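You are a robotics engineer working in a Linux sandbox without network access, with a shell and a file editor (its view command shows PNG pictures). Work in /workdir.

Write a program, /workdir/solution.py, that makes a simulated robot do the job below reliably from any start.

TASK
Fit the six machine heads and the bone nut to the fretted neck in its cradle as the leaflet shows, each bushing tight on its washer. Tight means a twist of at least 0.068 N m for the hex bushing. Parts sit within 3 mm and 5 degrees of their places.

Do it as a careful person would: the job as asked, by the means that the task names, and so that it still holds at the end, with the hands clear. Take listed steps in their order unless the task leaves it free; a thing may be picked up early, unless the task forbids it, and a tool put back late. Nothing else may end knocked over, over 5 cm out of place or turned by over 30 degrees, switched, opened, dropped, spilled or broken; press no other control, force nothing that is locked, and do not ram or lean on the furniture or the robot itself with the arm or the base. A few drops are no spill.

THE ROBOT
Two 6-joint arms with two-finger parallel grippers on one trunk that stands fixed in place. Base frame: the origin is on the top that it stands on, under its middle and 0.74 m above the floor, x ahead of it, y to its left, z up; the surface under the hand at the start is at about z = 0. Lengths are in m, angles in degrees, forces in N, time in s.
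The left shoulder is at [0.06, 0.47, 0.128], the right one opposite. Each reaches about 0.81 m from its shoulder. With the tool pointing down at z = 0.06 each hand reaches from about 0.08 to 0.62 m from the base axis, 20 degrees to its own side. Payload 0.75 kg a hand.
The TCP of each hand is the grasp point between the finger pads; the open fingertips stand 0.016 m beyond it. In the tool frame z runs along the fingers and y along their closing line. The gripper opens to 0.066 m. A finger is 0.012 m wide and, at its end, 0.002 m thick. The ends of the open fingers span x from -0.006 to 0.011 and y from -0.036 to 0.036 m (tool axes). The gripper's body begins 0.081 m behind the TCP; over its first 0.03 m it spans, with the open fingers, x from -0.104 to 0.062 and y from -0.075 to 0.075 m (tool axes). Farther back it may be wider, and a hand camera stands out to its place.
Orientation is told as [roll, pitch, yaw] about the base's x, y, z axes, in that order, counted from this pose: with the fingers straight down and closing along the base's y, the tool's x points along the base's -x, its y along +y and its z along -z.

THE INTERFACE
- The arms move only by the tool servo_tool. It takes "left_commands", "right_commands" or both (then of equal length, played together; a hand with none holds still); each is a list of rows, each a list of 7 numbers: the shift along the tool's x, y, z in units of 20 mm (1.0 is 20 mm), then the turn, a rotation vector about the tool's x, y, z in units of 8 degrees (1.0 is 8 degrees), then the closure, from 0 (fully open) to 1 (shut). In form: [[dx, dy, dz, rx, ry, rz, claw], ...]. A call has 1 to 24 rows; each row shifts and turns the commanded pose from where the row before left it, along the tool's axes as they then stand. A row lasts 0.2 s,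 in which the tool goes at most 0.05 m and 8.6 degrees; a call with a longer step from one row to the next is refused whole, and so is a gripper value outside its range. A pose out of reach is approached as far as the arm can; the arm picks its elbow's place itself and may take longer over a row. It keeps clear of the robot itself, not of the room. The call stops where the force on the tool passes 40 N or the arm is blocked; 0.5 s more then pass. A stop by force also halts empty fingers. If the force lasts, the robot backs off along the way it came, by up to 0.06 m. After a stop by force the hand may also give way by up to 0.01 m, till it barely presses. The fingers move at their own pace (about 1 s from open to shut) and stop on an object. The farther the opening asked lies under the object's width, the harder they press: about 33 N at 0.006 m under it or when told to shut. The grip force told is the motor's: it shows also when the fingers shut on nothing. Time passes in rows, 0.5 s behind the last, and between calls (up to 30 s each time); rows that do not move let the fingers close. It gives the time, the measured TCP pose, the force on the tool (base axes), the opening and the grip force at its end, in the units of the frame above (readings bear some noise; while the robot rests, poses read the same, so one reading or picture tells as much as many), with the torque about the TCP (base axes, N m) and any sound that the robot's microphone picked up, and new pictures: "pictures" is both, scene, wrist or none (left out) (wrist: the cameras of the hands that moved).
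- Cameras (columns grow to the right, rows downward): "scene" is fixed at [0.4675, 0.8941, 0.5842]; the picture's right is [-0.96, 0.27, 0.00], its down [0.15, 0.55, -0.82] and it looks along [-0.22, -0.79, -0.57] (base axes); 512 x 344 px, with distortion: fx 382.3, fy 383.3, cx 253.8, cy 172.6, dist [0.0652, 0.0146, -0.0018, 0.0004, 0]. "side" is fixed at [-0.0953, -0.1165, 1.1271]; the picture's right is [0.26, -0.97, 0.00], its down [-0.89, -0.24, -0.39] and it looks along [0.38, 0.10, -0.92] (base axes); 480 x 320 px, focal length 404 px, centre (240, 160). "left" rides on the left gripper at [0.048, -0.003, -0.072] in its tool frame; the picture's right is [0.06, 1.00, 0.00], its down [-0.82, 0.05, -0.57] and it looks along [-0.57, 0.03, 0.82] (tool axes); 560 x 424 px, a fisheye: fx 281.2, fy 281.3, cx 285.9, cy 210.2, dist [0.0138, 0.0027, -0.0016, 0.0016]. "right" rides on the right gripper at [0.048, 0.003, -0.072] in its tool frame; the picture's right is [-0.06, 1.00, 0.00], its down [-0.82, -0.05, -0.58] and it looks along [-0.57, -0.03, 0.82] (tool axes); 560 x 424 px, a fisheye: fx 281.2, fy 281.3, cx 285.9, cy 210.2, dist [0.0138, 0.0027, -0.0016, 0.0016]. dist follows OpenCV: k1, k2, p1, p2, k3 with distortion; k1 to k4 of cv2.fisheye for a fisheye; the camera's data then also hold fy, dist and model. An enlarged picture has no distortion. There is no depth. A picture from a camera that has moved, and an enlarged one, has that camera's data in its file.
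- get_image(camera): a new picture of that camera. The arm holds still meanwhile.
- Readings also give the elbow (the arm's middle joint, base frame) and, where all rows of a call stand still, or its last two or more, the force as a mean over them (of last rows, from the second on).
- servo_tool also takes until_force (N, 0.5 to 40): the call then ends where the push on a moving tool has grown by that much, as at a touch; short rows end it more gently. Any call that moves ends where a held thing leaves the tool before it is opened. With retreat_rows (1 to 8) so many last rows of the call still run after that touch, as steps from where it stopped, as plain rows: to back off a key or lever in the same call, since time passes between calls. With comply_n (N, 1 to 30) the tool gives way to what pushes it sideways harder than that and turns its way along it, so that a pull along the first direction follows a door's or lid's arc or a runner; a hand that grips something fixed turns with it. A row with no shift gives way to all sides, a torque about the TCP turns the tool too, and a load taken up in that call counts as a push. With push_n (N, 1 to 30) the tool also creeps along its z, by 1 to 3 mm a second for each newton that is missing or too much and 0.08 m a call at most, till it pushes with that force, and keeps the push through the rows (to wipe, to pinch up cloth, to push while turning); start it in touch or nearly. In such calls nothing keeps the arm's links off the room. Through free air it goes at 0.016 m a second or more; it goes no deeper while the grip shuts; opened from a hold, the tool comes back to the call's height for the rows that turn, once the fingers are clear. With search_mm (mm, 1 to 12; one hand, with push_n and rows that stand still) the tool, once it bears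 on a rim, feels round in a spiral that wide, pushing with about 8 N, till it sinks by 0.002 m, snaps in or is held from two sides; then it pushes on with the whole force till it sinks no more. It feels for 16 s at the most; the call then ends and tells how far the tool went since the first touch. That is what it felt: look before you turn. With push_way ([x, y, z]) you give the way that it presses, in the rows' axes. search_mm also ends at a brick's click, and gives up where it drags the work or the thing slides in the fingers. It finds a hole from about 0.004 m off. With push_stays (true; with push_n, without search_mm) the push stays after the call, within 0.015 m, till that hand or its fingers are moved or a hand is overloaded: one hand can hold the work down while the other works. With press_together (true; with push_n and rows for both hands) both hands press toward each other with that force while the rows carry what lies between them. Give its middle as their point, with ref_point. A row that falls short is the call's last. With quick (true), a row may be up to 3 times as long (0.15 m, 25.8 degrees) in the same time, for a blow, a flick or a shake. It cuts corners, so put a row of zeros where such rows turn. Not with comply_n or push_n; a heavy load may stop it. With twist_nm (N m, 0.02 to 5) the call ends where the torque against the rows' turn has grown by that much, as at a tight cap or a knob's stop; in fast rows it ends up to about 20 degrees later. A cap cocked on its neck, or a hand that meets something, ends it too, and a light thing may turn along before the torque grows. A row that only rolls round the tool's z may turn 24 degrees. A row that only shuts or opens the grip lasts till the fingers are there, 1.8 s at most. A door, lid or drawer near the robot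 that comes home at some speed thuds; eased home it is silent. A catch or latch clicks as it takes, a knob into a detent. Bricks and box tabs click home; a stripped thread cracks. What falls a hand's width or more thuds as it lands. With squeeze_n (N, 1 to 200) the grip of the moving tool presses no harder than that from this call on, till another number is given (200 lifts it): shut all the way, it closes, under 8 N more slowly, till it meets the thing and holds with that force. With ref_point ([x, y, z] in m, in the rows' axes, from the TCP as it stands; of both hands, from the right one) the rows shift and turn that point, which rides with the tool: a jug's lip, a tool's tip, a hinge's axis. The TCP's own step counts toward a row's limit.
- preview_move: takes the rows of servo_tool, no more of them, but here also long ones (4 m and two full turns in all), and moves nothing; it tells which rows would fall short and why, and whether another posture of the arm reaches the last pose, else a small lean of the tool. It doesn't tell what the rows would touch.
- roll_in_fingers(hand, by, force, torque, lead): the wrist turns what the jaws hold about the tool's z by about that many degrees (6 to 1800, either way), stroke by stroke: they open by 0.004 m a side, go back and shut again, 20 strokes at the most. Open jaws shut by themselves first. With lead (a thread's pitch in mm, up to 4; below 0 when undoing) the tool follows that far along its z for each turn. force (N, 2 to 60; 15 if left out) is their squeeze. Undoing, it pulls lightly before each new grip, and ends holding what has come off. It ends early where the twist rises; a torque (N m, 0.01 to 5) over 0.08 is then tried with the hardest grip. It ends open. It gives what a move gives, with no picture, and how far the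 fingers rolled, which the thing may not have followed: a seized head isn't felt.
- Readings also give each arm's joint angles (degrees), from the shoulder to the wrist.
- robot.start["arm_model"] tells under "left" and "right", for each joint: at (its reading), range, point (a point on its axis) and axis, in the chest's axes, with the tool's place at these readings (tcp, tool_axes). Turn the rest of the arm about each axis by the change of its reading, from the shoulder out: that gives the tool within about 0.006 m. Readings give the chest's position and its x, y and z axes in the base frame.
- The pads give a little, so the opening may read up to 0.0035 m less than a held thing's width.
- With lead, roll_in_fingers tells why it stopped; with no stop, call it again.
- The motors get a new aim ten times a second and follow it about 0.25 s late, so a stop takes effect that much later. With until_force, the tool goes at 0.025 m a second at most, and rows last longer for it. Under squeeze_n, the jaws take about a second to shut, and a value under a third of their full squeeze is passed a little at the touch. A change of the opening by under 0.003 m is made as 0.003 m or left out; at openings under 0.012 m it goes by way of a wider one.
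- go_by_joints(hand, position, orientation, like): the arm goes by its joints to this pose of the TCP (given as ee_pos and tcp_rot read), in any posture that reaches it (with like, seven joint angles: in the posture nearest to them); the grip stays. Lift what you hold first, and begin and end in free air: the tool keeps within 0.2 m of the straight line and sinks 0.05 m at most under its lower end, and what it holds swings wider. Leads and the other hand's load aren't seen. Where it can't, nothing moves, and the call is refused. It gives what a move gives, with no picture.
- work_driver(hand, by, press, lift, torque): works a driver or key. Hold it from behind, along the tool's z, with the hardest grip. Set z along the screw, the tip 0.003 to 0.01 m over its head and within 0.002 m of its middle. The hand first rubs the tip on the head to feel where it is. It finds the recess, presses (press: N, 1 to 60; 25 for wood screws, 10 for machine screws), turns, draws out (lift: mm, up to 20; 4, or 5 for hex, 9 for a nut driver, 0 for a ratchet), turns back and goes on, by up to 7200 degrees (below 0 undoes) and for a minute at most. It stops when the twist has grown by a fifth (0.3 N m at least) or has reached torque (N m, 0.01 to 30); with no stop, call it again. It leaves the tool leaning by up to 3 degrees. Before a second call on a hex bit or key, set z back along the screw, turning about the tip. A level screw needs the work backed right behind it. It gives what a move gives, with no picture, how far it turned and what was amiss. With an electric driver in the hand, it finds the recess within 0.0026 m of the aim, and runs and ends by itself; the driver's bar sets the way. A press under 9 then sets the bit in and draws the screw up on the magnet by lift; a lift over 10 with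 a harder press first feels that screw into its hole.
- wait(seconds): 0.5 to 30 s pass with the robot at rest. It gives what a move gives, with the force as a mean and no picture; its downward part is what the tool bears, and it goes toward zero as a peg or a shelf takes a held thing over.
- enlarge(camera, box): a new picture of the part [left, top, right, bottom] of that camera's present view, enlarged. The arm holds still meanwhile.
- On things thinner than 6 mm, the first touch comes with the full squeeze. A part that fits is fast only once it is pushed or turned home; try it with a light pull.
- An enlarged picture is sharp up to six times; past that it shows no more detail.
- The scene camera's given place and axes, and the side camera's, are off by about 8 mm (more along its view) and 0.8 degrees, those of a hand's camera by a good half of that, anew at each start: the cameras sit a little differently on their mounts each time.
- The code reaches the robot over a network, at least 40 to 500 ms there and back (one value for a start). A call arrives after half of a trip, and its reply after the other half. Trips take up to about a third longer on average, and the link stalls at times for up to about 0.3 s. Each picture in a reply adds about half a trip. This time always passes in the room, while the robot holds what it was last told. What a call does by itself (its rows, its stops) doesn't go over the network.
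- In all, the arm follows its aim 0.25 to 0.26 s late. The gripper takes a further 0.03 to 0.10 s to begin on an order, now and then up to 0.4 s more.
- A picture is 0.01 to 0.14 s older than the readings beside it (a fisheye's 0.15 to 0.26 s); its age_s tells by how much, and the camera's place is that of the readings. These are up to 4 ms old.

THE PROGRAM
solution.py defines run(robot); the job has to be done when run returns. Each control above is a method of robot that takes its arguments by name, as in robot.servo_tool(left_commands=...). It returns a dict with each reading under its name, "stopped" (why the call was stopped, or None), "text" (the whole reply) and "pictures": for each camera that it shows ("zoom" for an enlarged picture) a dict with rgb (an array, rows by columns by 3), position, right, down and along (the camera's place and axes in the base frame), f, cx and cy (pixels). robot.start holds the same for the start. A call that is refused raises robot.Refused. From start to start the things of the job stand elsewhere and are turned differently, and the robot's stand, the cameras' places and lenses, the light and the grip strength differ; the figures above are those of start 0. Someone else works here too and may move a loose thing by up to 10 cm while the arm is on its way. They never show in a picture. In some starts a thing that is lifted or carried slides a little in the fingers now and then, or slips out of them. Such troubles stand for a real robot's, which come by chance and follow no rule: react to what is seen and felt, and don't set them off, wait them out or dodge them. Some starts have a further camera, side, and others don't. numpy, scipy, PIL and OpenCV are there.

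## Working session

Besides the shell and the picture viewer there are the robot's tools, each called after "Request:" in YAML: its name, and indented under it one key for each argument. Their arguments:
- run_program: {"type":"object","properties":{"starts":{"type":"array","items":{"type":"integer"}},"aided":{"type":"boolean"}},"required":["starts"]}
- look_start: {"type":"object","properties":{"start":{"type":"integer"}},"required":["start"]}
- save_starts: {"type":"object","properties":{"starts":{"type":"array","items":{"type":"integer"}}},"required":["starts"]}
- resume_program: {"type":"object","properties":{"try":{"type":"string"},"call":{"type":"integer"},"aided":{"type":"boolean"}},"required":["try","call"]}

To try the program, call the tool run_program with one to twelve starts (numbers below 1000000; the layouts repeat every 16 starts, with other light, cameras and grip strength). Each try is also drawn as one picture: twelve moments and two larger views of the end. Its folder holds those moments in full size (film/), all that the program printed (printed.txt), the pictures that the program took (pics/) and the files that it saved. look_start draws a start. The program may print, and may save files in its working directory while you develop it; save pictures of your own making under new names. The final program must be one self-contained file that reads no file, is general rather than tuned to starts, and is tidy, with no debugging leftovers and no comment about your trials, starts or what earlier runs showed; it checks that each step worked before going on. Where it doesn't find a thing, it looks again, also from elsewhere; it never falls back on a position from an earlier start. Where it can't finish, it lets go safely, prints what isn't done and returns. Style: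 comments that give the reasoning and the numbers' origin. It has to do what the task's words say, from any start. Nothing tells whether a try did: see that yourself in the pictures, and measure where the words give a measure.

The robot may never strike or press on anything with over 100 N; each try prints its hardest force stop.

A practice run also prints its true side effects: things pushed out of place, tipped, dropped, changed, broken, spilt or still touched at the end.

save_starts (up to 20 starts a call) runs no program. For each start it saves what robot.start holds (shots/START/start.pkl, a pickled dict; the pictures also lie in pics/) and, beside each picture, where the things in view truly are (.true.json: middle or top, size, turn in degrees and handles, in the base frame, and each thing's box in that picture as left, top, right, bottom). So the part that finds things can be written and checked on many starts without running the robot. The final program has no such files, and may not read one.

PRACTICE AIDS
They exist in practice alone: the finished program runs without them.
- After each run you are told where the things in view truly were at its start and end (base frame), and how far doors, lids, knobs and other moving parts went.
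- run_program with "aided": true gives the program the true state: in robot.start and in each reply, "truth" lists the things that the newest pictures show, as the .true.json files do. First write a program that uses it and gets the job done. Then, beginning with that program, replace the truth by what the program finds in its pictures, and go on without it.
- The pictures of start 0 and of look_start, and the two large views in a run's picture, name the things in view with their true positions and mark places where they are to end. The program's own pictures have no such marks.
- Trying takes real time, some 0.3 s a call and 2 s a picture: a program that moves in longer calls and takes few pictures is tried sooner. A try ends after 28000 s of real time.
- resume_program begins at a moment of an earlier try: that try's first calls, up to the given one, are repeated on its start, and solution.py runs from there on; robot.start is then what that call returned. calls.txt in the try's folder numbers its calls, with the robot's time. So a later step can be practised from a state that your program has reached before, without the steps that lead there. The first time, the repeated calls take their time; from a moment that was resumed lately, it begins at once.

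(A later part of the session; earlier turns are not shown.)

```bash
cd /workdir && cat dev/a_base.py dev/c_arm.py
```

```text
import copy
import functools
import itertools

import cv2
import numpy as np
from scipy.optimize import least_squares
from scipy.spatial import ConvexHull
from scipy.spatial.transform import Rotation

# Lengths are in mm and poses are 4 x 4 matrices throughout; only the calls to the robot use metres.
X, Y, Z = np.eye(3)
DOWN = np.diag([-1.0, 1.0, -1.0])  # the tool's axes at roll = pitch = yaw = 0


class Failed(Exception):
    """A step that cannot be done."""


class Mishap(Exception):
    """An attempt that went wrong; the step can be tried again."""


def unit(v):
    return np.asarray(v, float) / np.linalg.norm(v)


def turn(axis, degrees=None):
    """Rotation matrix about an axis, or from a rotation vector in radians."""
    vector = np.asarray(axis, float) if degrees is None else unit(axis) * np.radians(degrees)
    return cv2.Rodrigues(vector)[0]


def turn_vector(rotation):
    return Rotation.from_matrix(rotation).as_rotvec()


def pose(place=(0, 0, 0), rotation=np.eye(3)):
    result = np.eye(4)
    result[:3, :3], result[:3, 3] = rotation, place
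    return result


def inverse(frame):
    return pose(-frame[:3, :3].T @ frame[:3, 3], frame[:3, :3].T)


def apply(frame, points):
    return np.asarray(points, float) @ frame[:3, :3].T + frame[:3, 3]


def shifted(frame, shift):
    return pose(frame[:3, 3] + shift, frame[:3, :3])


def square_up(rotation):
    u, _, v = np.linalg.svd(rotation)
    return u @ v


def between(a, b, part):
    swing = turn_vector(b[:3, :3] @ a[:3, :3].T)
    return pose(a[:3, 3] + part * (b[:3, 3] - a[:3, 3]), turn(swing * part) @ a[:3, :3])


def gap(a, b):
    """Distance and angle (degrees) between two poses."""
    return np.linalg.norm(a[:3, 3] - b[:3, 3]), np.degrees(np.linalg.norm(turn_vector(a[:3, :3] @ b[:3, :3].T)))


def heading(vector):
    return np.degrees(np.arctan2(vector[1], vector[0]))


def wrap(degrees, period=360.0):
    return (degrees + period / 2) % period - period / 2


def tool_axes(yaw, lean=0.0):
    """Fingers down, the camera looking toward the heading yaw; a positive lean swings the fingertips that way."""
    return turn(Z, yaw) @ turn(Y, -lean) @ DOWN


# ---------------------------------------------------------------- the arms

OPEN = 66.0  # the gripper's widest opening
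ELBOW_LEAD = np.degrees(np.arctan2(60, 300))  # the elbow stands 60 mm ahead of the upper arm's 300 mm line
# The joints' ranges with some degrees to spare. The wrist only bends down, and keeps off its straight, singular pose.
LOWEST = np.array([-170.0, -95, 6, -130, 14, -168])
HIGHEST = np.array([170.0, 66, 170, 130, 122, 168])
STALL = 5.5  # friction holds the shoulder back by up to 4 mm more than its slack; beyond this, something is in the way
STILL = np.zeros(6)


class Arm:
    """One arm. Its joints are waist, shoulder, elbow, forearm roll, wrist bend and tool roll, in degrees."""

    def __init__(self, robot, side):
        self.robot, self.side = robot, side
        model = robot.start["arm_model"][side]
        points = 1000 * np.array(model["point"])
        self.shoulder = points[1] + 1000 * np.array(robot.start["chest position"])
        self.upper, self.fore, self.hand = (np.linalg.norm(a - b) for a, b in (
            (points[3], points[1]), (points[5], points[3]), (1000 * np.array(model["tcp"]), points[5])))
        self.offsets = np.zeros(6)  # true joint angles less the read ones
        self.other = None  # the other arm, which creeps by some mm while this one works
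        self.note(robot.start)
        self.lens = View(robot.start["pictures"][side])
        self.eye = inverse(self.read) @ self.lens.told  # the camera in the tool's frame
        self.aim = self.joints.copy()  # where the command is believed to stand
        self.sides = np.zeros(6)  # the way that each joint went last
        self.claw = max(0.0, 1 - self.opening / OPEN)

    def note(self, reply):
        self.reply = reply
        axes = Rotation.from_euler("xyz", reply[self.side + "_tcp_rot"], degrees=True).as_matrix() @ DOWN
        self.read = pose(1000 * np.array(reply[self.side + "_ee_pos"]), axes)
        self.joints = self.angles(self.read)
        self.opening = 1000 * reply[self.side + "_grip_width"]
        self.force = np.array(reply[self.side + "_ft_force"])

    def links(self, joints):
        """The tool's pose, and each joint's axis and a point on it."""
        waist = turn(Z, joints[0])
        elbow = self.shoulder + self.upper * waist @ turn(Y, joints[1] + ELBOW_LEAD)[:, 2]
        forearm = waist @ turn(Y, joints[1] + joints[2])
        wrist = elbow + self.fore * forearm[:, 2]
        rolled = forearm @ turn(Z, joints[3])
        tool = rolled @ turn(Y, joints[4]) @ turn(Z, joints[5])
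        axes = np.array([Z, waist[:, 1], waist[:, 1], forearm[:, 2], rolled[:, 1], tool[:, 2]])
        return pose(wrist + self.hand * tool[:, 2], tool), axes, np.array([self.shoulder] * 2 + [elbow] + [wrist] * 3)

    def forward(self, joints):
        return self.links(joints)[0]

    def rates(self, joints, point):
        """The shift of a point of the hand and the hand's turn (radians) for one degree of each joint."""
        _, axes, points = self.links(joints)
        return np.radians(np.vstack([np.cross(axes, point - points).T, axes.T]))

    def angles(self, tool):
        """The joints for a pose of the tool; beyond its reach the elbow comes out straight, below its range."""
        wrist = tool[:3, 3] - self.hand * tool[:3, 2] - self.shoulder
        waist = heading(wrist)
        bend = np.arccos(np.clip((wrist @ wrist - self.upper ** 2 - self.fore ** 2) / (2 * self.upper * self.fore), -1, 1))
        upper = np.arctan2(np.hypot(*wrist[:2]), wrist[2]) - np.arctan2(self.fore * np.sin(bend), self.upper + self.fore * np.cos(bend))
        rest = (turn(Z, waist) @ turn(Y, np.degrees(upper + bend))).T @ tool[:3, :3]
        elbow = np.degrees(bend) + ELBOW_LEAD if bend > 0 else 0.0
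        return np.array([waist, np.degrees(upper) - ELBOW_LEAD, elbow, heading(rest[:2, 2]),
                         np.degrees(np.arccos(np.clip(rest[2, 2], -1, 1))), heading([-rest[2, 0], rest[2, 1]])])

    def slack(self, joints):
        """How many degrees friction makes each joint trail its command (measured); the shoulder's grows with its load."""
        reach = np.linalg.norm((self.forward(joints)[:3, 3] - self.shoulder)[:2])
        return np.array([0.15, np.interp(reach, (200, 380), (0.5, 0.8)), 0.43, 0.24, 0.29, 0.12])

    @property
    def tool(self):
        return self.forward(self.joints + self.offsets)

    def joints_for(self, tool):
        return self.angles(tool) - self.offsets

    def reaches(self, tool):
        joints = self.joints_for(tool)
        return bool(np.all((joints >= LOWEST) & (joints <= HIGHEST)))

    def call(self, rows, **options):
        """Plays rows of six numbers with the present claw, and tells why they stopped, if they did."""
        commands = {self.side + "_commands": [[*map(float, row), self.claw] for row in rows]}
        try:
            self.note(self.robot.servo_tool(**commands, **options))
            self.other.note(self.reply)
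            stop = self.reply["stopped"]
        except self.robot.Refused as refusal:
            stop = "refused: %s" % refusal
        if stop or "push_n" in options:
            self.aim, self.sides = self.joints.copy(), np.zeros(6)
        return stop

    def send(self, path, rest=0, **options):
        """Leads the command through a list of joint angles, a row each, and then rests for some rows."""
        frames = [self.forward(joints) for joints in [self.aim, *path]]
        steps = [inverse(a) @ b for a, b in zip(frames, frames[1:])]
        rows = [np.r_[step[:3, 3] / 20, np.degrees(turn_vector(step[:3, :3])) / 8] for step in steps] + [STILL] * rest
        for first in range(0, len(rows), 24):
            stop = self.call(rows[first:first + 24], **options)
            if stop:
                return stop
        self.aim = np.array([self.aim, *path][-1])
        return None

    def follow(self, tools, step=45.0, **options):
        """Moves the joints through poses of the tool in rows of step mm at most, leading each joint by its slack."""
        before, last, path, aim = self.joints, self.joints, [], self.aim
        for goal in map(self.joints_for, tools):
            self.sides = np.where(np.abs(goal - last) > 0.15, np.sign(goal - last), self.sides)
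            lead = goal + self.slack(goal) * self.sides
            count = 1
            while True:
                part = np.linspace(aim, lead, count + 1)
                frames = [self.forward(joints) for joints in part]
                excess = max(np.max(np.divide(gap(a, b), (step, 8.3))) for a, b in zip(frames, frames[1:]))
                if excess <= 1:
                    break
                count = max(count + 1, int(count * excess))
            path += list(part[1:])
            last, aim = goal, lead
        stop = self.send(path, **options)
        if not stop:
            # Rows are relative, so errors in the belief would add up; but a joint that ran trails by just its slack.
            slack = self.slack(self.joints)
            lead = np.clip(self.aim - self.joints, -slack - 0.2, slack + 0.2)  # and no joint by much more
            self.aim = self.joints + np.where(np.abs(self.joints - before) > 2, slack * self.sides, lead)
        return stop

    def steer(self, point, goal, wide):
        """The turns of the first three joints that take a point of the hand to a goal, and the shoulder's mm a degree.

        The waist and the elbow are left alone where the shoulder would swing the point past the goal within wide mm.
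        """
        here = apply(self.tool, point)
        rates = self.rates(self.joints + self.offsets, here)[:3, :3]
        lever, change = np.linalg.norm(rates[:, 1]), np.linalg.solve(rates, goal - here)
        change[np.abs(change) * np.linalg.norm(np.cross(rates.T, rates[:, 1] / lever), axis=1) <= wide] = 0
        change[1] = (goal - here - rates @ change) @ rates[:, 1] / lever ** 2
        return change, lever

    def nudge(self, change):
        """Turns the first three joints a little.

        A joint that is left at the edge of its slack slips on by chance, so all but the shoulder end in the middle of it.
        """
        change, slack = np.r_[change, 0, 0, 0], 0.8 * self.slack(self.joints)
        rest = np.array([0, np.sign(change[1]) or self.sides[1], 0, 0, 0, 0])
        sides = np.where(change, np.sign(change), rest)
        lead, self.sides = self.aim + change + slack * (sides - self.sides), rest
        return self.send([lead] if np.all(sides == rest) else [lead, lead, lead + slack * (rest - sides)])

    def settle(self, point, goal, wide, high, over=0.0, tries=8):
        """Brings a point of the hand within wide and high mm of the goal, or of the place over mm before it on the
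        shoulder's arc. Each try lands about 0.5 mm off, by chance. It gives up where something bars the way down."""
        lead = 0.0
        for attempt in range(tries):
            ease, height = 1 + 0.08 * attempt, apply(self.tool, point)[2]
            change, lever = self.steer(point, goal, wide * ease)
            change[1] -= over / lever
            change[1] *= abs(change[1]) * lever > high * ease
            if not change.any() or lead > STALL:
                return None
            stop = self.nudge(0.8 * change)
            if stop:
                return stop
            lead = max(0.0, lead + 0.8 * change[1] * lever - height + apply(self.tool, point)[2]) * (change[1] >= 0)

    def roll(self, degrees, **options):
        """Turns the last joint alone, clockwise as the hand sees it; such a row may turn 24 degrees."""
        count = 1 + int(abs(degrees) / 24)
        self.aim[5] += degrees
        return self.call([[0, 0, 0, 0, 0, degrees / count / 8]] * count, **options)

    def twist(self):
        """The torque in N m with which the hand turns something clockwise."""
        return -np.dot(self.reply[self.side + "_ft_torque"], self.read[:3, 2])

    def push(self, force, drag=(0, 0, 0)):
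        """Presses straight down for a moment, and then drags what it presses on by a shift."""
        rows = [STILL] * 4 + [np.r_[np.dot(drag, self.tool[:3, :3]) / 20 / 4, 0, 0, 0]] * 4 * bool(np.any(drag))
        return self.call(rows, push_n=force, push_way=(-self.tool[2, :3]).tolist())

    def over(self, tool, point, height):
        """The pose with a point of the hand that much higher and the wrist's joints the same."""
        joints, goal = self.angles(tool), apply(tool, point) + Z * height
        for _ in range(3):
            here = apply(self.forward(joints), point)
            joints[:3] += np.linalg.solve(self.rates(joints, here)[:3, :3], goal - here)
        return self.forward(joints)

    def set_opening(self, width, squeeze=200):
        self.claw = float(np.clip(1 - width / OPEN, 0, 1))
        self.call([STILL], squeeze_n=squeeze)

    def screens(self):
        """The fingers, as far as they stand in the camera's way."""
        return [solid.moved(self.tool) for solid in finger_solids(self.opening, 85)]

    def sights(self, point):
        """Whether a point shows in this hand's picture as it stands."""
        self.lens.frame = self.tool @ self.eye
        return bool(self.lens.holds(self.lens.project(point), 10))

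    def look(self, point=None, radius=None):
        """The whole picture of this hand's camera, or an enlarged one of the ball about a point."""
        self.lens.frame = self.tool @ self.eye
        if point is None:
            return View(self.robot.get_image(camera=self.side)["pictures"][self.side], self.lens.frame)
        half = np.clip(radius / np.linalg.norm(point - self.lens.frame[:3, 3]) * self.lens.focal[0], 30, 150)
        middle = np.clip(self.lens.project(point), half, self.lens.size - half)
        box = [int(corner) for corner in np.r_[middle - half, middle + half]]
        return View(self.robot.enlarge(camera=self.side, box=box)["pictures"]["zoom"], self.lens.frame)

    def viewpoint(self, point, distance, yaw, lean=0.0, off=15.0):
        """The tool's pose in which the camera sees the point from that far, off degrees ahead of the fingers' way."""
        axes = tool_axes(yaw, lean)
        return pose(point - axes @ (distance * turn(Y, -off)[:, 2] + self.eye[:3, 3]), axes)
```

```bash
cd /workdir && cat dev/b_vision.py dev/d_parts.py
```

```text
# ---------------------------------------------------------------- pictures and shapes

class View:
    """One picture with its lens, and the camera's pose in the frame that the caller works in."""

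    def __init__(self, picture, frame=None):
        self.rgb = np.asarray(picture["rgb"])
        self.told = pose(1000 * np.asarray(picture["position"]),
                         square_up(np.array([picture["right"], picture["down"], picture["along"]]).T))
        self.frame = self.told if frame is None else frame
        self.focal = np.array([picture["f"], picture.get("fy", picture["f"])])
        self.centre = np.array([picture["cx"], picture["cy"]])
        self.fisheye = picture.get("model") == "fisheye"
        self.dist = np.asarray(picture.get("dist", np.zeros(4)), float)
        self.size = np.array(self.rgb.shape[1::-1])
        self.blurred, self.sloped = {}, {}

    def pixels(self, local):
        """Pixels of points given in the camera's own axes."""
        local = np.asarray(local, float)
        if self.fisheye:
            side = np.hypot(local[..., 0], local[..., 1]) + 1e-9
            angle = np.arctan2(side, local[..., 2])
            flat = local[..., :2] * (angle * np.polyval(np.r_[self.dist[::-1], 1], angle ** 2) / side)[..., None]
        else:
            flat = local[..., :2] / np.maximum(local[..., 2:], 1e-3)
        return flat * self.focal + self.centre

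    def project(self, points):
        return self.pixels(apply(inverse(self.frame), points))

    def rays(self, pixels):
        flat = (np.asarray(pixels, float) - self.centre) / self.focal
        if self.fisheye:
            bent = np.linalg.norm(flat, axis=-1, keepdims=True) + 1e-9
            angle = bent
            for _ in range(4):
                angle = bent / np.polyval(np.r_[self.dist[::-1], 1], angle ** 2)
            local = np.concatenate([flat / bent * np.sin(angle), np.cos(angle)], axis=-1)
        else:
            local = np.concatenate([flat, np.ones_like(flat[..., :1])], axis=-1)
        return local / np.linalg.norm(local, axis=-1, keepdims=True) @ self.frame[:3, :3].T

    def on_level(self, pixels, height):
        rays, eye = self.rays(pixels), self.frame[:3, 3]
        return eye + rays * (height - eye[2]) / np.minimum(rays[..., 2:], -1e-3)

    def holds(self, pixels, margin=0):
        return np.all((pixels >= margin) & (pixels <= self.size - 1 - margin), axis=-1)

    def tones(self, blur):
        """Log colours: an edge then has the same step under any exposure."""
        if blur not in self.blurred:
            self.blurred[blur] = cv2.GaussianBlur(np.log(self.rgb.astype(np.float32) + 25), (0, 0), blur)
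        return self.blurred[blur]

    def slopes(self, blur):
        """The tones' slopes to the right and downward, scaled to the height of the step that makes them."""
        if blur not in self.sloped:
            self.sloped[blur] = [cv2.Sobel(self.tones(blur), cv2.CV_32F, dx, 1 - dx, scale=1.8 * np.hypot(blur, 1) / 8)
                                 for dx in (1, 0)]
        return self.sloped[blur]


def sample(image, pixels):
    pixels = np.asarray(pixels, np.float32)
    flat = pixels.reshape(pixels.shape[0], -1, 2)
    values = cv2.remap(image, flat[..., 0], flat[..., 1], cv2.INTER_LINEAR, borderMode=cv2.BORDER_REPLICATE)
    return values.reshape(pixels.shape[:-1] + image.shape[2:])


def circle(radius, height, at=(0, 0), sides=32):
    angle = np.arange(sides) * 2 * np.pi / sides
    return np.c_[at[0] + radius * np.cos(angle), at[1] + radius * np.sin(angle), np.full(sides, float(height))]


def oblong(half_x, half_y, radius, height, at=(0, 0)):
    """Outline of a rectangle with rounded corners."""
    steps = np.linspace(0, np.pi / 2, 6) if radius else np.zeros(1)
    corners = [np.c_[sx * (half_x - radius) + radius * np.cos(steps + k * np.pi / 2),
                     sy * (half_y - radius) + radius * np.sin(steps + k * np.pi / 2)]
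               for k, (sx, sy) in enumerate([(1, 1), (-1, 1), (-1, -1), (1, -1)])]
    outline = np.vstack(corners) + at
    return np.c_[outline, np.full(len(outline), float(height))]


class Solid:
    """The convex body between two outlines with equally many corners."""

    def __init__(self, low, high):
        self.low, self.high = np.asarray(low, float), np.asarray(high, float)
        self.middle = (self.low.mean(0) + self.high.mean(0)) / 2
        ahead = np.roll(self.low + self.high, -1, 0) - (self.low + self.high)
        normals = [np.cross(ahead, self.high - self.low)]
        normals += [np.cross(ring - ring.mean(0), np.roll(ring, -1, 0) - ring.mean(0)).sum(0)[None]
                    for ring in (self.low, self.high)]
        self.normals = np.vstack(normals)
        self.normals /= np.linalg.norm(self.normals, axis=1, keepdims=True)
        anchors = np.vstack([self.low, self.low[:1], self.high[:1]])
        self.normals *= np.sign(np.sum((anchors - self.middle) * self.normals, axis=1))[:, None]
        self.limits = np.sum(anchors * self.normals, axis=1)

    def moved(self, frame):
        return Solid(apply(frame, self.low), apply(frame, self.high))

    def shrunk(self, by):
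        smaller = copy.copy(self)
        smaller.limits = self.limits - by
        return smaller

    def hides(self, points, eye, grow=-0.03):
        """Which of the lines of sight from the points to the eye pass through the body."""
        room = self.limits + grow - points @ self.normals.T
        rate = (eye - points) @ self.normals.T
        reach = room / np.where(np.abs(rate) < 1e-9, 1e-9, rate)
        enter = np.where(rate <= -1e-9, reach, 0).max(1)
        leave = np.where(rate > -1e-9, reach, 1).min(1)
        return enter < leave

    def clearance(self, points):
        """A lower bound of the points' distance from the body, below 0 inside it."""
        return (points @ self.normals.T - self.limits).max(-1)

    def upright_edges(self, eye):
        """The edges between the outlines that show: sharp ones and those on the silhouette."""
        sides, facing = self.normals[:-2], self.normals[:-2] @ eye > self.limits[:-2]
        sharp = np.sum(sides * np.roll(sides, 1, 0), axis=1) < np.cos(np.radians(28))
        chosen = sharp | (facing != np.roll(facing, 1))
        return np.stack([self.low[chosen], self.high[chosen]], axis=1)


def segments(line, closed=True):
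    line = np.asarray(line, float)
    pairs = np.stack([line, np.roll(line, -1, 0)], axis=1)
    return pairs if closed else pairs[:-1]


class Shape:
    """What a part shows of itself: solids, which also hide what is behind them, and lines on their surface.

    Blocks only hide. A line may have a facing: it then shows only to an eye on that side.
    """

    def __init__(self, solids=(), lines=(), facings=(), blocks=()):
        self.solids, self.lines, self.facings, self.blocks = list(solids), list(lines), list(facings), list(blocks)

    def draw(self, pairs, facing=(0, 0, 0)):
        pairs = np.asarray(pairs, float).reshape(-1, 2, 3)
        self.lines.append(pairs)
        self.facings.append(np.broadcast_to(np.asarray(facing, float), (len(pairs), 3)))
        return self

    def stack(self, outlines, drawn=None):
        """Adds the solids between successive outlines; drawn tells which outlines are edges (all, if left out)."""
        self.solids += [Solid(a, b) for a, b in zip(outlines, outlines[1:])]
        for k in range(len(outlines)) if drawn is None else drawn:
            self.draw(segments(outlines[k]))
        return self

    def hollow(self, outlines, skip=None):
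        """Adds the outlines of a recess, from the rim down: each shows where the wall above it faces the eye."""
        for k, ring in enumerate(outlines):
            pairs = segments(ring)
            facing = np.zeros((len(pairs), 3))
            if k:
                facing = np.cross(pairs[:, 1] - pairs[:, 0], ring - outlines[k - 1])
                facing *= np.sign(np.sum(facing[:, :2] * (ring.mean(0) - pairs.mean(1))[:, :2], axis=1))[:, None]
            keep = np.ones(len(pairs), bool) if skip is None else ~skip(pairs)
            self.draw(pairs[keep], facing[keep])
        return self

    def moved(self, frame):
        return Shape([s.moved(frame) for s in self.solids], [apply(frame, line) for line in self.lines],
                     [facing @ frame[:3, :3].T for facing in self.facings], [s.moved(frame) for s in self.blocks])

    def __add__(self, other):
        return Shape(self.solids + other.solids, self.lines + other.lines, self.facings + other.facings,
                     self.blocks + other.blocks)

    def bodies(self):
        return self.solids + self.blocks

    def corners(self):
        return np.vstack([line.reshape(-1, 3) for line in self.lines])

    def edges(self, eye, step):
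        """Points about step apart on the edges that the eye sees, and the edges' directions there."""
        pairs = np.vstack(self.lines)
        pairs = pairs[np.sum(np.vstack(self.facings) * (eye - pairs[:, 0]), axis=1) >= 0]
        pairs = np.vstack([pairs] + [solid.upright_edges(eye) for solid in self.solids])
        along = pairs[:, 1] - pairs[:, 0]
        length = np.linalg.norm(along, axis=1) + 1e-9
        ends = np.cumsum(length)
        marks = np.arange(step / 2, ends[-1], step)
        index = np.searchsorted(ends, marks)
        points = pairs[index, 1] - along[index] * ((ends[index] - marks) / length[index])[:, None]
        seen = np.ones(len(points), bool)
        for solid in self.bodies():
            seen[seen] = ~solid.hides(points[seen], eye)
        return points[seen], (along / length[:, None])[index[seen]]


# ---------------------------------------------------------------- fitting a shape's edges to pictures

EDGE_STEP = 0.035  # the least step in log colour that counts as an edge; the grain makes about 0.01


class Trace:
    """The visible edge points of a shape in one view, and the edges of the picture found across them."""

    def __init__(self, view, shape, frame, screens, spacing=7.0):
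        self.view = view
        eye = view.frame[:3, 3]
        local_eye = apply(inverse(frame), eye)
        self.scale = view.focal[0] / np.linalg.norm(local_eye - shape.corners().mean(0))  # pixels a mm
        points, along = shape.edges(local_eye, spacing / self.scale)
        world = apply(frame, points)
        keep = view.holds(view.project(world), 4) & (apply(inverse(view.frame), world)[:, 2] > 20)
        for solid in screens:
            keep[keep] = ~solid.hides(world[keep], eye, grow=0.4)
        points, along, world = points[keep], along[keep], world[keep]
        self.pixels = view.project(world)
        tangent = view.project(apply(frame, points + 0.05 * along)) - self.pixels
        length = np.linalg.norm(tangent, axis=1)
        keep = length > 0.01 * self.scale  # an edge seen end on tells nothing
        self.points, self.pixels = points[keep], self.pixels[keep]
        self.tangent = tangent[keep] / length[keep, None]
        self.normal = self.tangent[:, ::-1] * [1, -1]

    def search(self, reach):
        """Keeps the offsets and strengths of the four best edges within reach pixels across each point."""
        stride = max(0.5, reach / 16)
        blur = float(np.clip(round(stride * 2) / 2, 1.0, 3.0))
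        offsets = np.arange(-18, 19) * stride
        spots = (self.pixels[:, None, None] + offsets[None, :, None, None] * self.normal[:, None, None]
                 + np.array([-2.5, 0, 2.5])[None, None, :, None] * self.tangent[:, None, None])
        profile = sample(self.view.tones(blur), spots).mean(2)
        slope = np.linalg.norm(profile[:, 2:] - profile[:, :-2], axis=2) / (2 * stride) * 1.8 * np.hypot(blur, 1)
        before, here, after = slope[:, :-2], slope[:, 1:-1], slope[:, 2:]
        peak = np.where((here >= before) & (here > after), here, 0)
        place = offsets[2:-2] + stride * np.clip((after - before) / (4 * here - 2 * before - 2 * after + 1e-9), -1, 1)
        best = np.argsort(-np.minimum(peak, 0.25) * np.exp(-(place / reach) ** 2) - 0.01 * peak, axis=1)[:, :4]
        self.offsets, self.strength = np.take_along_axis(place, best, 1), np.take_along_axis(peak, best, 1)

    def misses(self, frame, width):
        """Each point's distance in pixels from the edges within about width of it, and how much that counts.

        Chamfers make parallel edges, so all near ones pull at first; as width shrinks, the nearest is left.
        """
        moved = np.sum((self.view.project(apply(frame, self.points)) - self.pixels) * self.normal, axis=1)
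        miss = moved[:, None] - self.offsets
        pull = np.clip((self.strength - 0.5 * EDGE_STEP) / (4 * EDGE_STEP), 0, 1) * np.exp(-0.5 * (miss / width) ** 2)
        total = pull.sum(1) + 1e-9
        return np.sum(pull * miss, axis=1) / total, total / (total + 0.25)

    def rates(self, frame, pivot):
        """How the points' distances change with a shift of the part and a turn about the pivot."""
        world = apply(frame, self.points)
        here = self.view.project(world)
        shift = np.stack([np.sum((self.view.project(world + 0.01 * axis) - here) * self.normal, axis=1) / 0.01
                          for axis in (X, Y, Z)], axis=1)
        return np.c_[shift, np.cross(world - pivot, shift)]

    def best_shift(self, reach, steps=22):
        """The shift in the picture, up to reach pixels, that lays most points on edges, and their share."""
        stride = max(1.5, reach / steps)
        line = np.arange(-reach, reach + stride / 2, stride)
        shifts = np.stack(np.meshgrid(line, line), axis=-1).reshape(-1, 2)
        some = slice(None, None, max(1, len(self.pixels) // 160))
        spots = self.pixels[some, None] + shifts[None]
        across = [sample(slope, spots) for slope in self.view.slopes(float(np.clip(round(stride), 1.0, 4.0)))]
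        normal, tangent = self.normal[some, None], self.tangent[some, None]
        square = np.linalg.norm(across[0] * normal[..., :1] + across[1] * normal[..., 1:], axis=2)
        askew = np.linalg.norm(across[0] * tangent[..., :1] + across[1] * tangent[..., 1:], axis=2)
        score = (np.tanh(np.maximum(square - askew, 0) / (3 * EDGE_STEP)) * self.view.holds(spots)).mean(0)
        best = np.argmax(score * (1 - 0.15 * np.sum(shifts ** 2, axis=1) / reach ** 2))
        return shifts[best], score[best]


class Fit:
    """A pose, and the share of the shape's edge points that lie on edges of the pictures there."""

    def __init__(self, frame, share=0.0, count=0, spread=None):
        self.frame, self.share, self.count = frame, share, count
        self.support = count * (share - 0.6)  # by chance up to 0.6 of them do; this ranks poses that show more edges or fewer
        self.spread = np.eye(6) * 1e4 if spread is None else spread  # covariance of shift and turn


def fit(views, shape, guess, slack, screens=None, hunt=0.0, reach=1.5, start=None):
    """The pose of a shape that lays its edges on those of the pictures.

    slack: how far the guess may be off, as three mm and three degrees along the work axes.
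    screens: for each view, the solids that may hide the shape. hunt, reach: mm of the coarse and the fine search.
    """
    screens = screens or [[] for _ in views]
    middle = shape.corners().mean(0)
    firmness = np.diag(1 / np.r_[slack[:3], np.radians(slack[3:])] ** 2)
    frame = guess if start is None else start
    if hunt:
        trace = Trace(views[0], shape, frame, screens[0])
        if len(trace.points) < 12:
            return Fit(frame)
        shift, _ = trace.best_shift(hunt * trace.scale)
        eye, spot = views[0].frame[:3, 3], trace.pixels.mean(0)
        frame = shifted(frame, (views[0].rays(spot + shift) - views[0].rays(spot))
                        * np.linalg.norm(apply(frame, trace.points.mean(0)) - eye))
    for stage in (1.0, 0.6, 0.35, 0.2, 0.1, 0.0):
        traces = [Trace(view, shape, frame, screen) for view, screen in zip(views, screens)]
        traces = [trace for trace in traces if len(trace.points) >= 6]
        if not traces:
            return Fit(frame)
        widths = [max(1.1, 0.6 * stage * reach * trace.scale) for trace in traces]
        for trace, width in zip(traces, widths):
            trace.search(max(6.0, 3 * width))
        for _ in range(5):
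            pivot = apply(frame, middle)
            off = np.r_[pivot - apply(guess, middle), turn_vector(frame[:3, :3] @ guess[:3, :3].T)]
            matrix, pull, near = firmness.copy(), firmness @ off, []
            for trace, width in zip(traces, widths):
                miss, weight = trace.misses(frame, width)
                near.append(weight / 0.8)
                # Neighbouring points err together, so each counts as if it were 1.4 widths unsure.
                weight = weight / (1.4 * width) ** 2
                rates = trace.rates(frame, pivot)
                matrix += rates.T @ (rates * weight[:, None])
                pull += rates.T @ (miss * weight)
            step = -1.3 * np.linalg.solve(matrix, pull)
            swing = turn(step[3:])
            frame = pose(pivot + step[:3] + swing @ (frame[:3, 3] - pivot), swing @ frame[:3, :3])
    near = np.concatenate(near)
    return Fit(frame, near.mean(), len(near), np.linalg.inv(matrix))


def best_fit(view, shape, guess, slack, screens, hunt, others=()):
    """The fit from a guess or, where that is poor, a clearly better one from a narrower or wider search or another guess."""
    found = fit([view], shape, guess, slack, [screens])
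    if found.share < 0.85:
        fits = [fit([view], shape, guess, slack, [screens], reach=0.4)]
        fits += [fit([view], shape, frame, slack, [screens], hunt=hunt) for frame in (guess, *others)]
        best = max(fits, key=lambda one: one.support)
        return best if best.support > found.support + 0.04 * found.count else found
    return found


# ---------------------------------------------------------------- the shapes, as measured in close-up pictures

TIP = 16.0  # the fingertips stand this far beyond the TCP
PAD = 3.75  # and their middle this far along the tool's x
NEST_TOP = 27.0
POSTS = [np.array([x, y, 0.0]) for y in (-40, 0, 40) for x in (-20, 20)]  # about the middle of the nest and of the holes


def finger_solids(opening, length):
    """The last mm of the fingers: 10 by 1.5 mm at the tip, wider and thicker farther up."""
    def outline(side, up):
        xs = (PAD - 5 - 0.361 * up, PAD + 5 + 0.19 * up)
        ys = (side * (opening / 2 - 0.12 + 0.106 * up), side * (opening / 2 + 1.37 + 0.476 * up))
        return [[xs[i], ys[k], TIP - up] for i, k in ((0, 0), (1, 0), (1, 1), (0, 1))]
    return [Solid(outline(side, 0), outline(side, length)) for side in (-1, 1)]


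def finger_shape(opening):
    solids = finger_solids(opening, 30)
    return Shape(solids).draw([segments(solid.low) for solid in solids])


def block_points(xs, ys, zs, step):
    lines = [np.linspace(low, high, 2 + int((high - low) / step)) for low, high in (xs, ys, zs)]
    points = np.stack(np.meshgrid(*lines), axis=-1).reshape(-1, 3)
    return points[((points == points.min(0)) | (points == points.max(0))).any(1)]


# The rail, the camera, the gripper's motor and the wrist, each with 5 mm to spare.
HAND_BODY = np.vstack([block_points(*spans, 18) for spans in (
    ((-38, 38), (-80, 80), (-103, -68)), ((33, 67), (-20, 20), (-105, -64)), ((-109, -35), (-31, 31), (-140, -90)),
    ((-40, 40), (-40, 40), (-250, -140)))])


@functools.lru_cache(None)
def hand_points(opening):
    """Points all over the hand at a whole number of mm of opening, closer together toward the fingertips."""
    points = [HAND_BODY]
    for up in (0.01, 2, 4, 7, 10, 14, 19, 25, 32, 40, 50, 61, 72):
        for finger in finger_solids(opening, up):
            low, high = finger.high.min(0), finger.high.max(0) + X * up / 7  # the fingers bulge toward the camera
            points.append(block_points(*zip(low, high), 5 + up / 8))
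    return np.unique(np.vstack(points), axis=0)


def head_shape():
    """Origin under the post; the button points along x."""
    shape = Shape().stack([oblong(11, 10, 3.2, 0), oblong(11, 10, 3.2, 9.75), oblong(9.8, 8.8, 2, 11)])
    post = [(4.7, 11), (4.7, 14.3), (3, 16.5), (3, 32.9), (2.25, 35), (3, 37), (3, 38.6), (2, 40)]
    shape.stack([circle(radius, height) for radius, height in post], drawn=[0, 7])
    shape.stack([oblong(7, 9, 5.2, 2.9, (30, -4)), oblong(7, 9, 5.2, 7, (30, -4)), oblong(6, 8, 4.2, 8, (30, -4))])
    stem = [circle(1.75, x, (-4, 5), 16)[:, [2, 0, 1]] for x in (11, 23)]
    return shape.stack(stem, drawn=[])


def bushing_shape():
    """Origin under the hex, which is 10 mm across its flats; the thread points along -z."""
    shape = Shape().stack([circle(5.77, 0, sides=6), circle(5.77, 4.5, sides=6)])
    shape.stack([circle(3.45, -8.45), circle(3.75, -8.15), circle(3.75, 0)], drawn=[0])
    return shape.draw(segments(circle(3.05, 4.5)))


def washer_shape():
    """Origin in the middle of its underside."""
    shape = Shape(blocks=[Solid(circle(7.4, 0), circle(7.1, 0.7))])
    return shape.draw([segments(circle(radius, height)) for radius, height in ((7.5, 0.3), (6.58, 1.5), (4.96, 1.5), (4.23, 0.77))])


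def nest_shape():
    """Origin in the middle of the nest's top, y toward the near end of the cradle."""
    shape = Shape().draw(segments(oblong(39, 66.1, 3.3, 0)))
    foot = segments(oblong(39, 66.1, 3.3, -13))
    shape.draw(foot, np.cross(foot[:, 1] - foot[:, 0], Z))
    for x, y, _ in POSTS:
        side = np.sign(x)
        groove = y - 4 * side

        def in_groove(pairs):
            return (np.abs(pairs[:, :, 1].mean(1) - groove) < 5) & (side * pairs[:, :, 0].mean(1) > 28)
        shape.hollow([oblong(11.7, 10.75, 2.7, height, (x, y)) for height in (-0.3, -5.4)], in_groove)
        shape.draw([[[31.7 * side, groove + d, -0.4], [39 * side, groove + d, -0.4]] for d in (-3.73, 3.73)])
    return shape.draw(segments([[-51.7, -200, -13.2], [-51.7, 86.8, -13.2], [51.7, 86.8, -13.2], [51.7, -200, -13.2]], False))


def ends_of(rows, height):
    """The outline of a body that is symmetric about y, from (half width, y) pairs."""
    return np.array([[x, y, height] for x, y in rows] + [[-x, y, height] for x, y in rows[::-1] if x], float)


def box(half_x, ys, zs):
    return Solid(*(ends_of([(half_x, y) for y in ys], z) for z in zs))


HEADSTOCK = [(22, -84), (26.9, -72), (35.3, -60), (36.3, 63.2), (22, 74.2), (0, 81)]
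HEADSTOCK_TOP, FRETBOARD_TOP = 14.0, 28.15
SLOT = np.array([0, -98.9, 24.1])  # the middle of the nut slot's floor; the slot is 5.67 mm wide
HEEL = -572.0


def neck_half_width(y):
    return np.interp(y, [HEEL, SLOT[1]], [28, 20.65])


def neck_shape():
    """Origin on the back, amid the six holes; y points to the headstock's tip."""
    top = ends_of(HEADSTOCK, HEADSTOCK_TOP)
    shape = Shape(blocks=[Solid(ends_of(HEADSTOCK[2:], 0), ends_of(HEADSTOCK[2:], HEADSTOCK_TOP - 0.1))])
    shape.draw(segments(top, False)).draw([segments(circle(5.05, HEADSTOCK_TOP, post)) for post in POSTS])
    for near, far in ((-89.85, -96.07), (-101.74, -150)):
        rows = [(neck_half_width(y), y) for y in (far, near)]
        shape.blocks.append(Solid(ends_of(rows, 22.5), ends_of(rows, FRETBOARD_TOP - 0.1)))
        shape.draw(segments(ends_of(rows, FRETBOARD_TOP), far > -100))
    return shape


def fretboard_shape(near, far):
    """The fretboard's edges and frets between two places along the neck; the scale is 648 mm."""
    shape = Shape().draw([[[side * neck_half_width(y), y, FRETBOARD_TOP] for y in (near, far)] for side in (-1, 1)])
    for y in -101.74 - 648 * (1 - 2 ** (-np.arange(1, 22) / 12)):
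        if far < y < near:
            shape.draw([[[side * (neck_half_width(y) - 1), y + d, FRETBOARD_TOP + 0.3] for side in (-1, 1)] for d in (-1.08, 1.08)])
    return shape


def nut_shape():
    """Origin in the middle of its underside, x along it; six string slots cross its top."""
    shape = Shape().stack([oblong(21, 2.49, 0.64, 0.3), oblong(21, 2.49, 0.64, 9.4)])
    return shape.draw([[[x + d, y, 9.95] for y in (-2.3, 2.3)] for x in np.arange(-17.5, 18, 7) for d in (-0.45, 0.45)], Z)


PEGS = [np.array([-19.85, y, 17.0]) for y in np.arange(-85, 86, 34)]  # where the washers rest on the strip


def strip_shape():
    return Shape().stack([oblong(38, 105, 1, 0), oblong(38, 105, 1, 8.06)])


def leaflet_shape():
    """Origin under the left end of its lower edge; it leans back along x."""
    return Shape().draw(segments([[0, -424, 4], [0, 0, 4], [147, 0, 266], [147, -424, 266]]))
```

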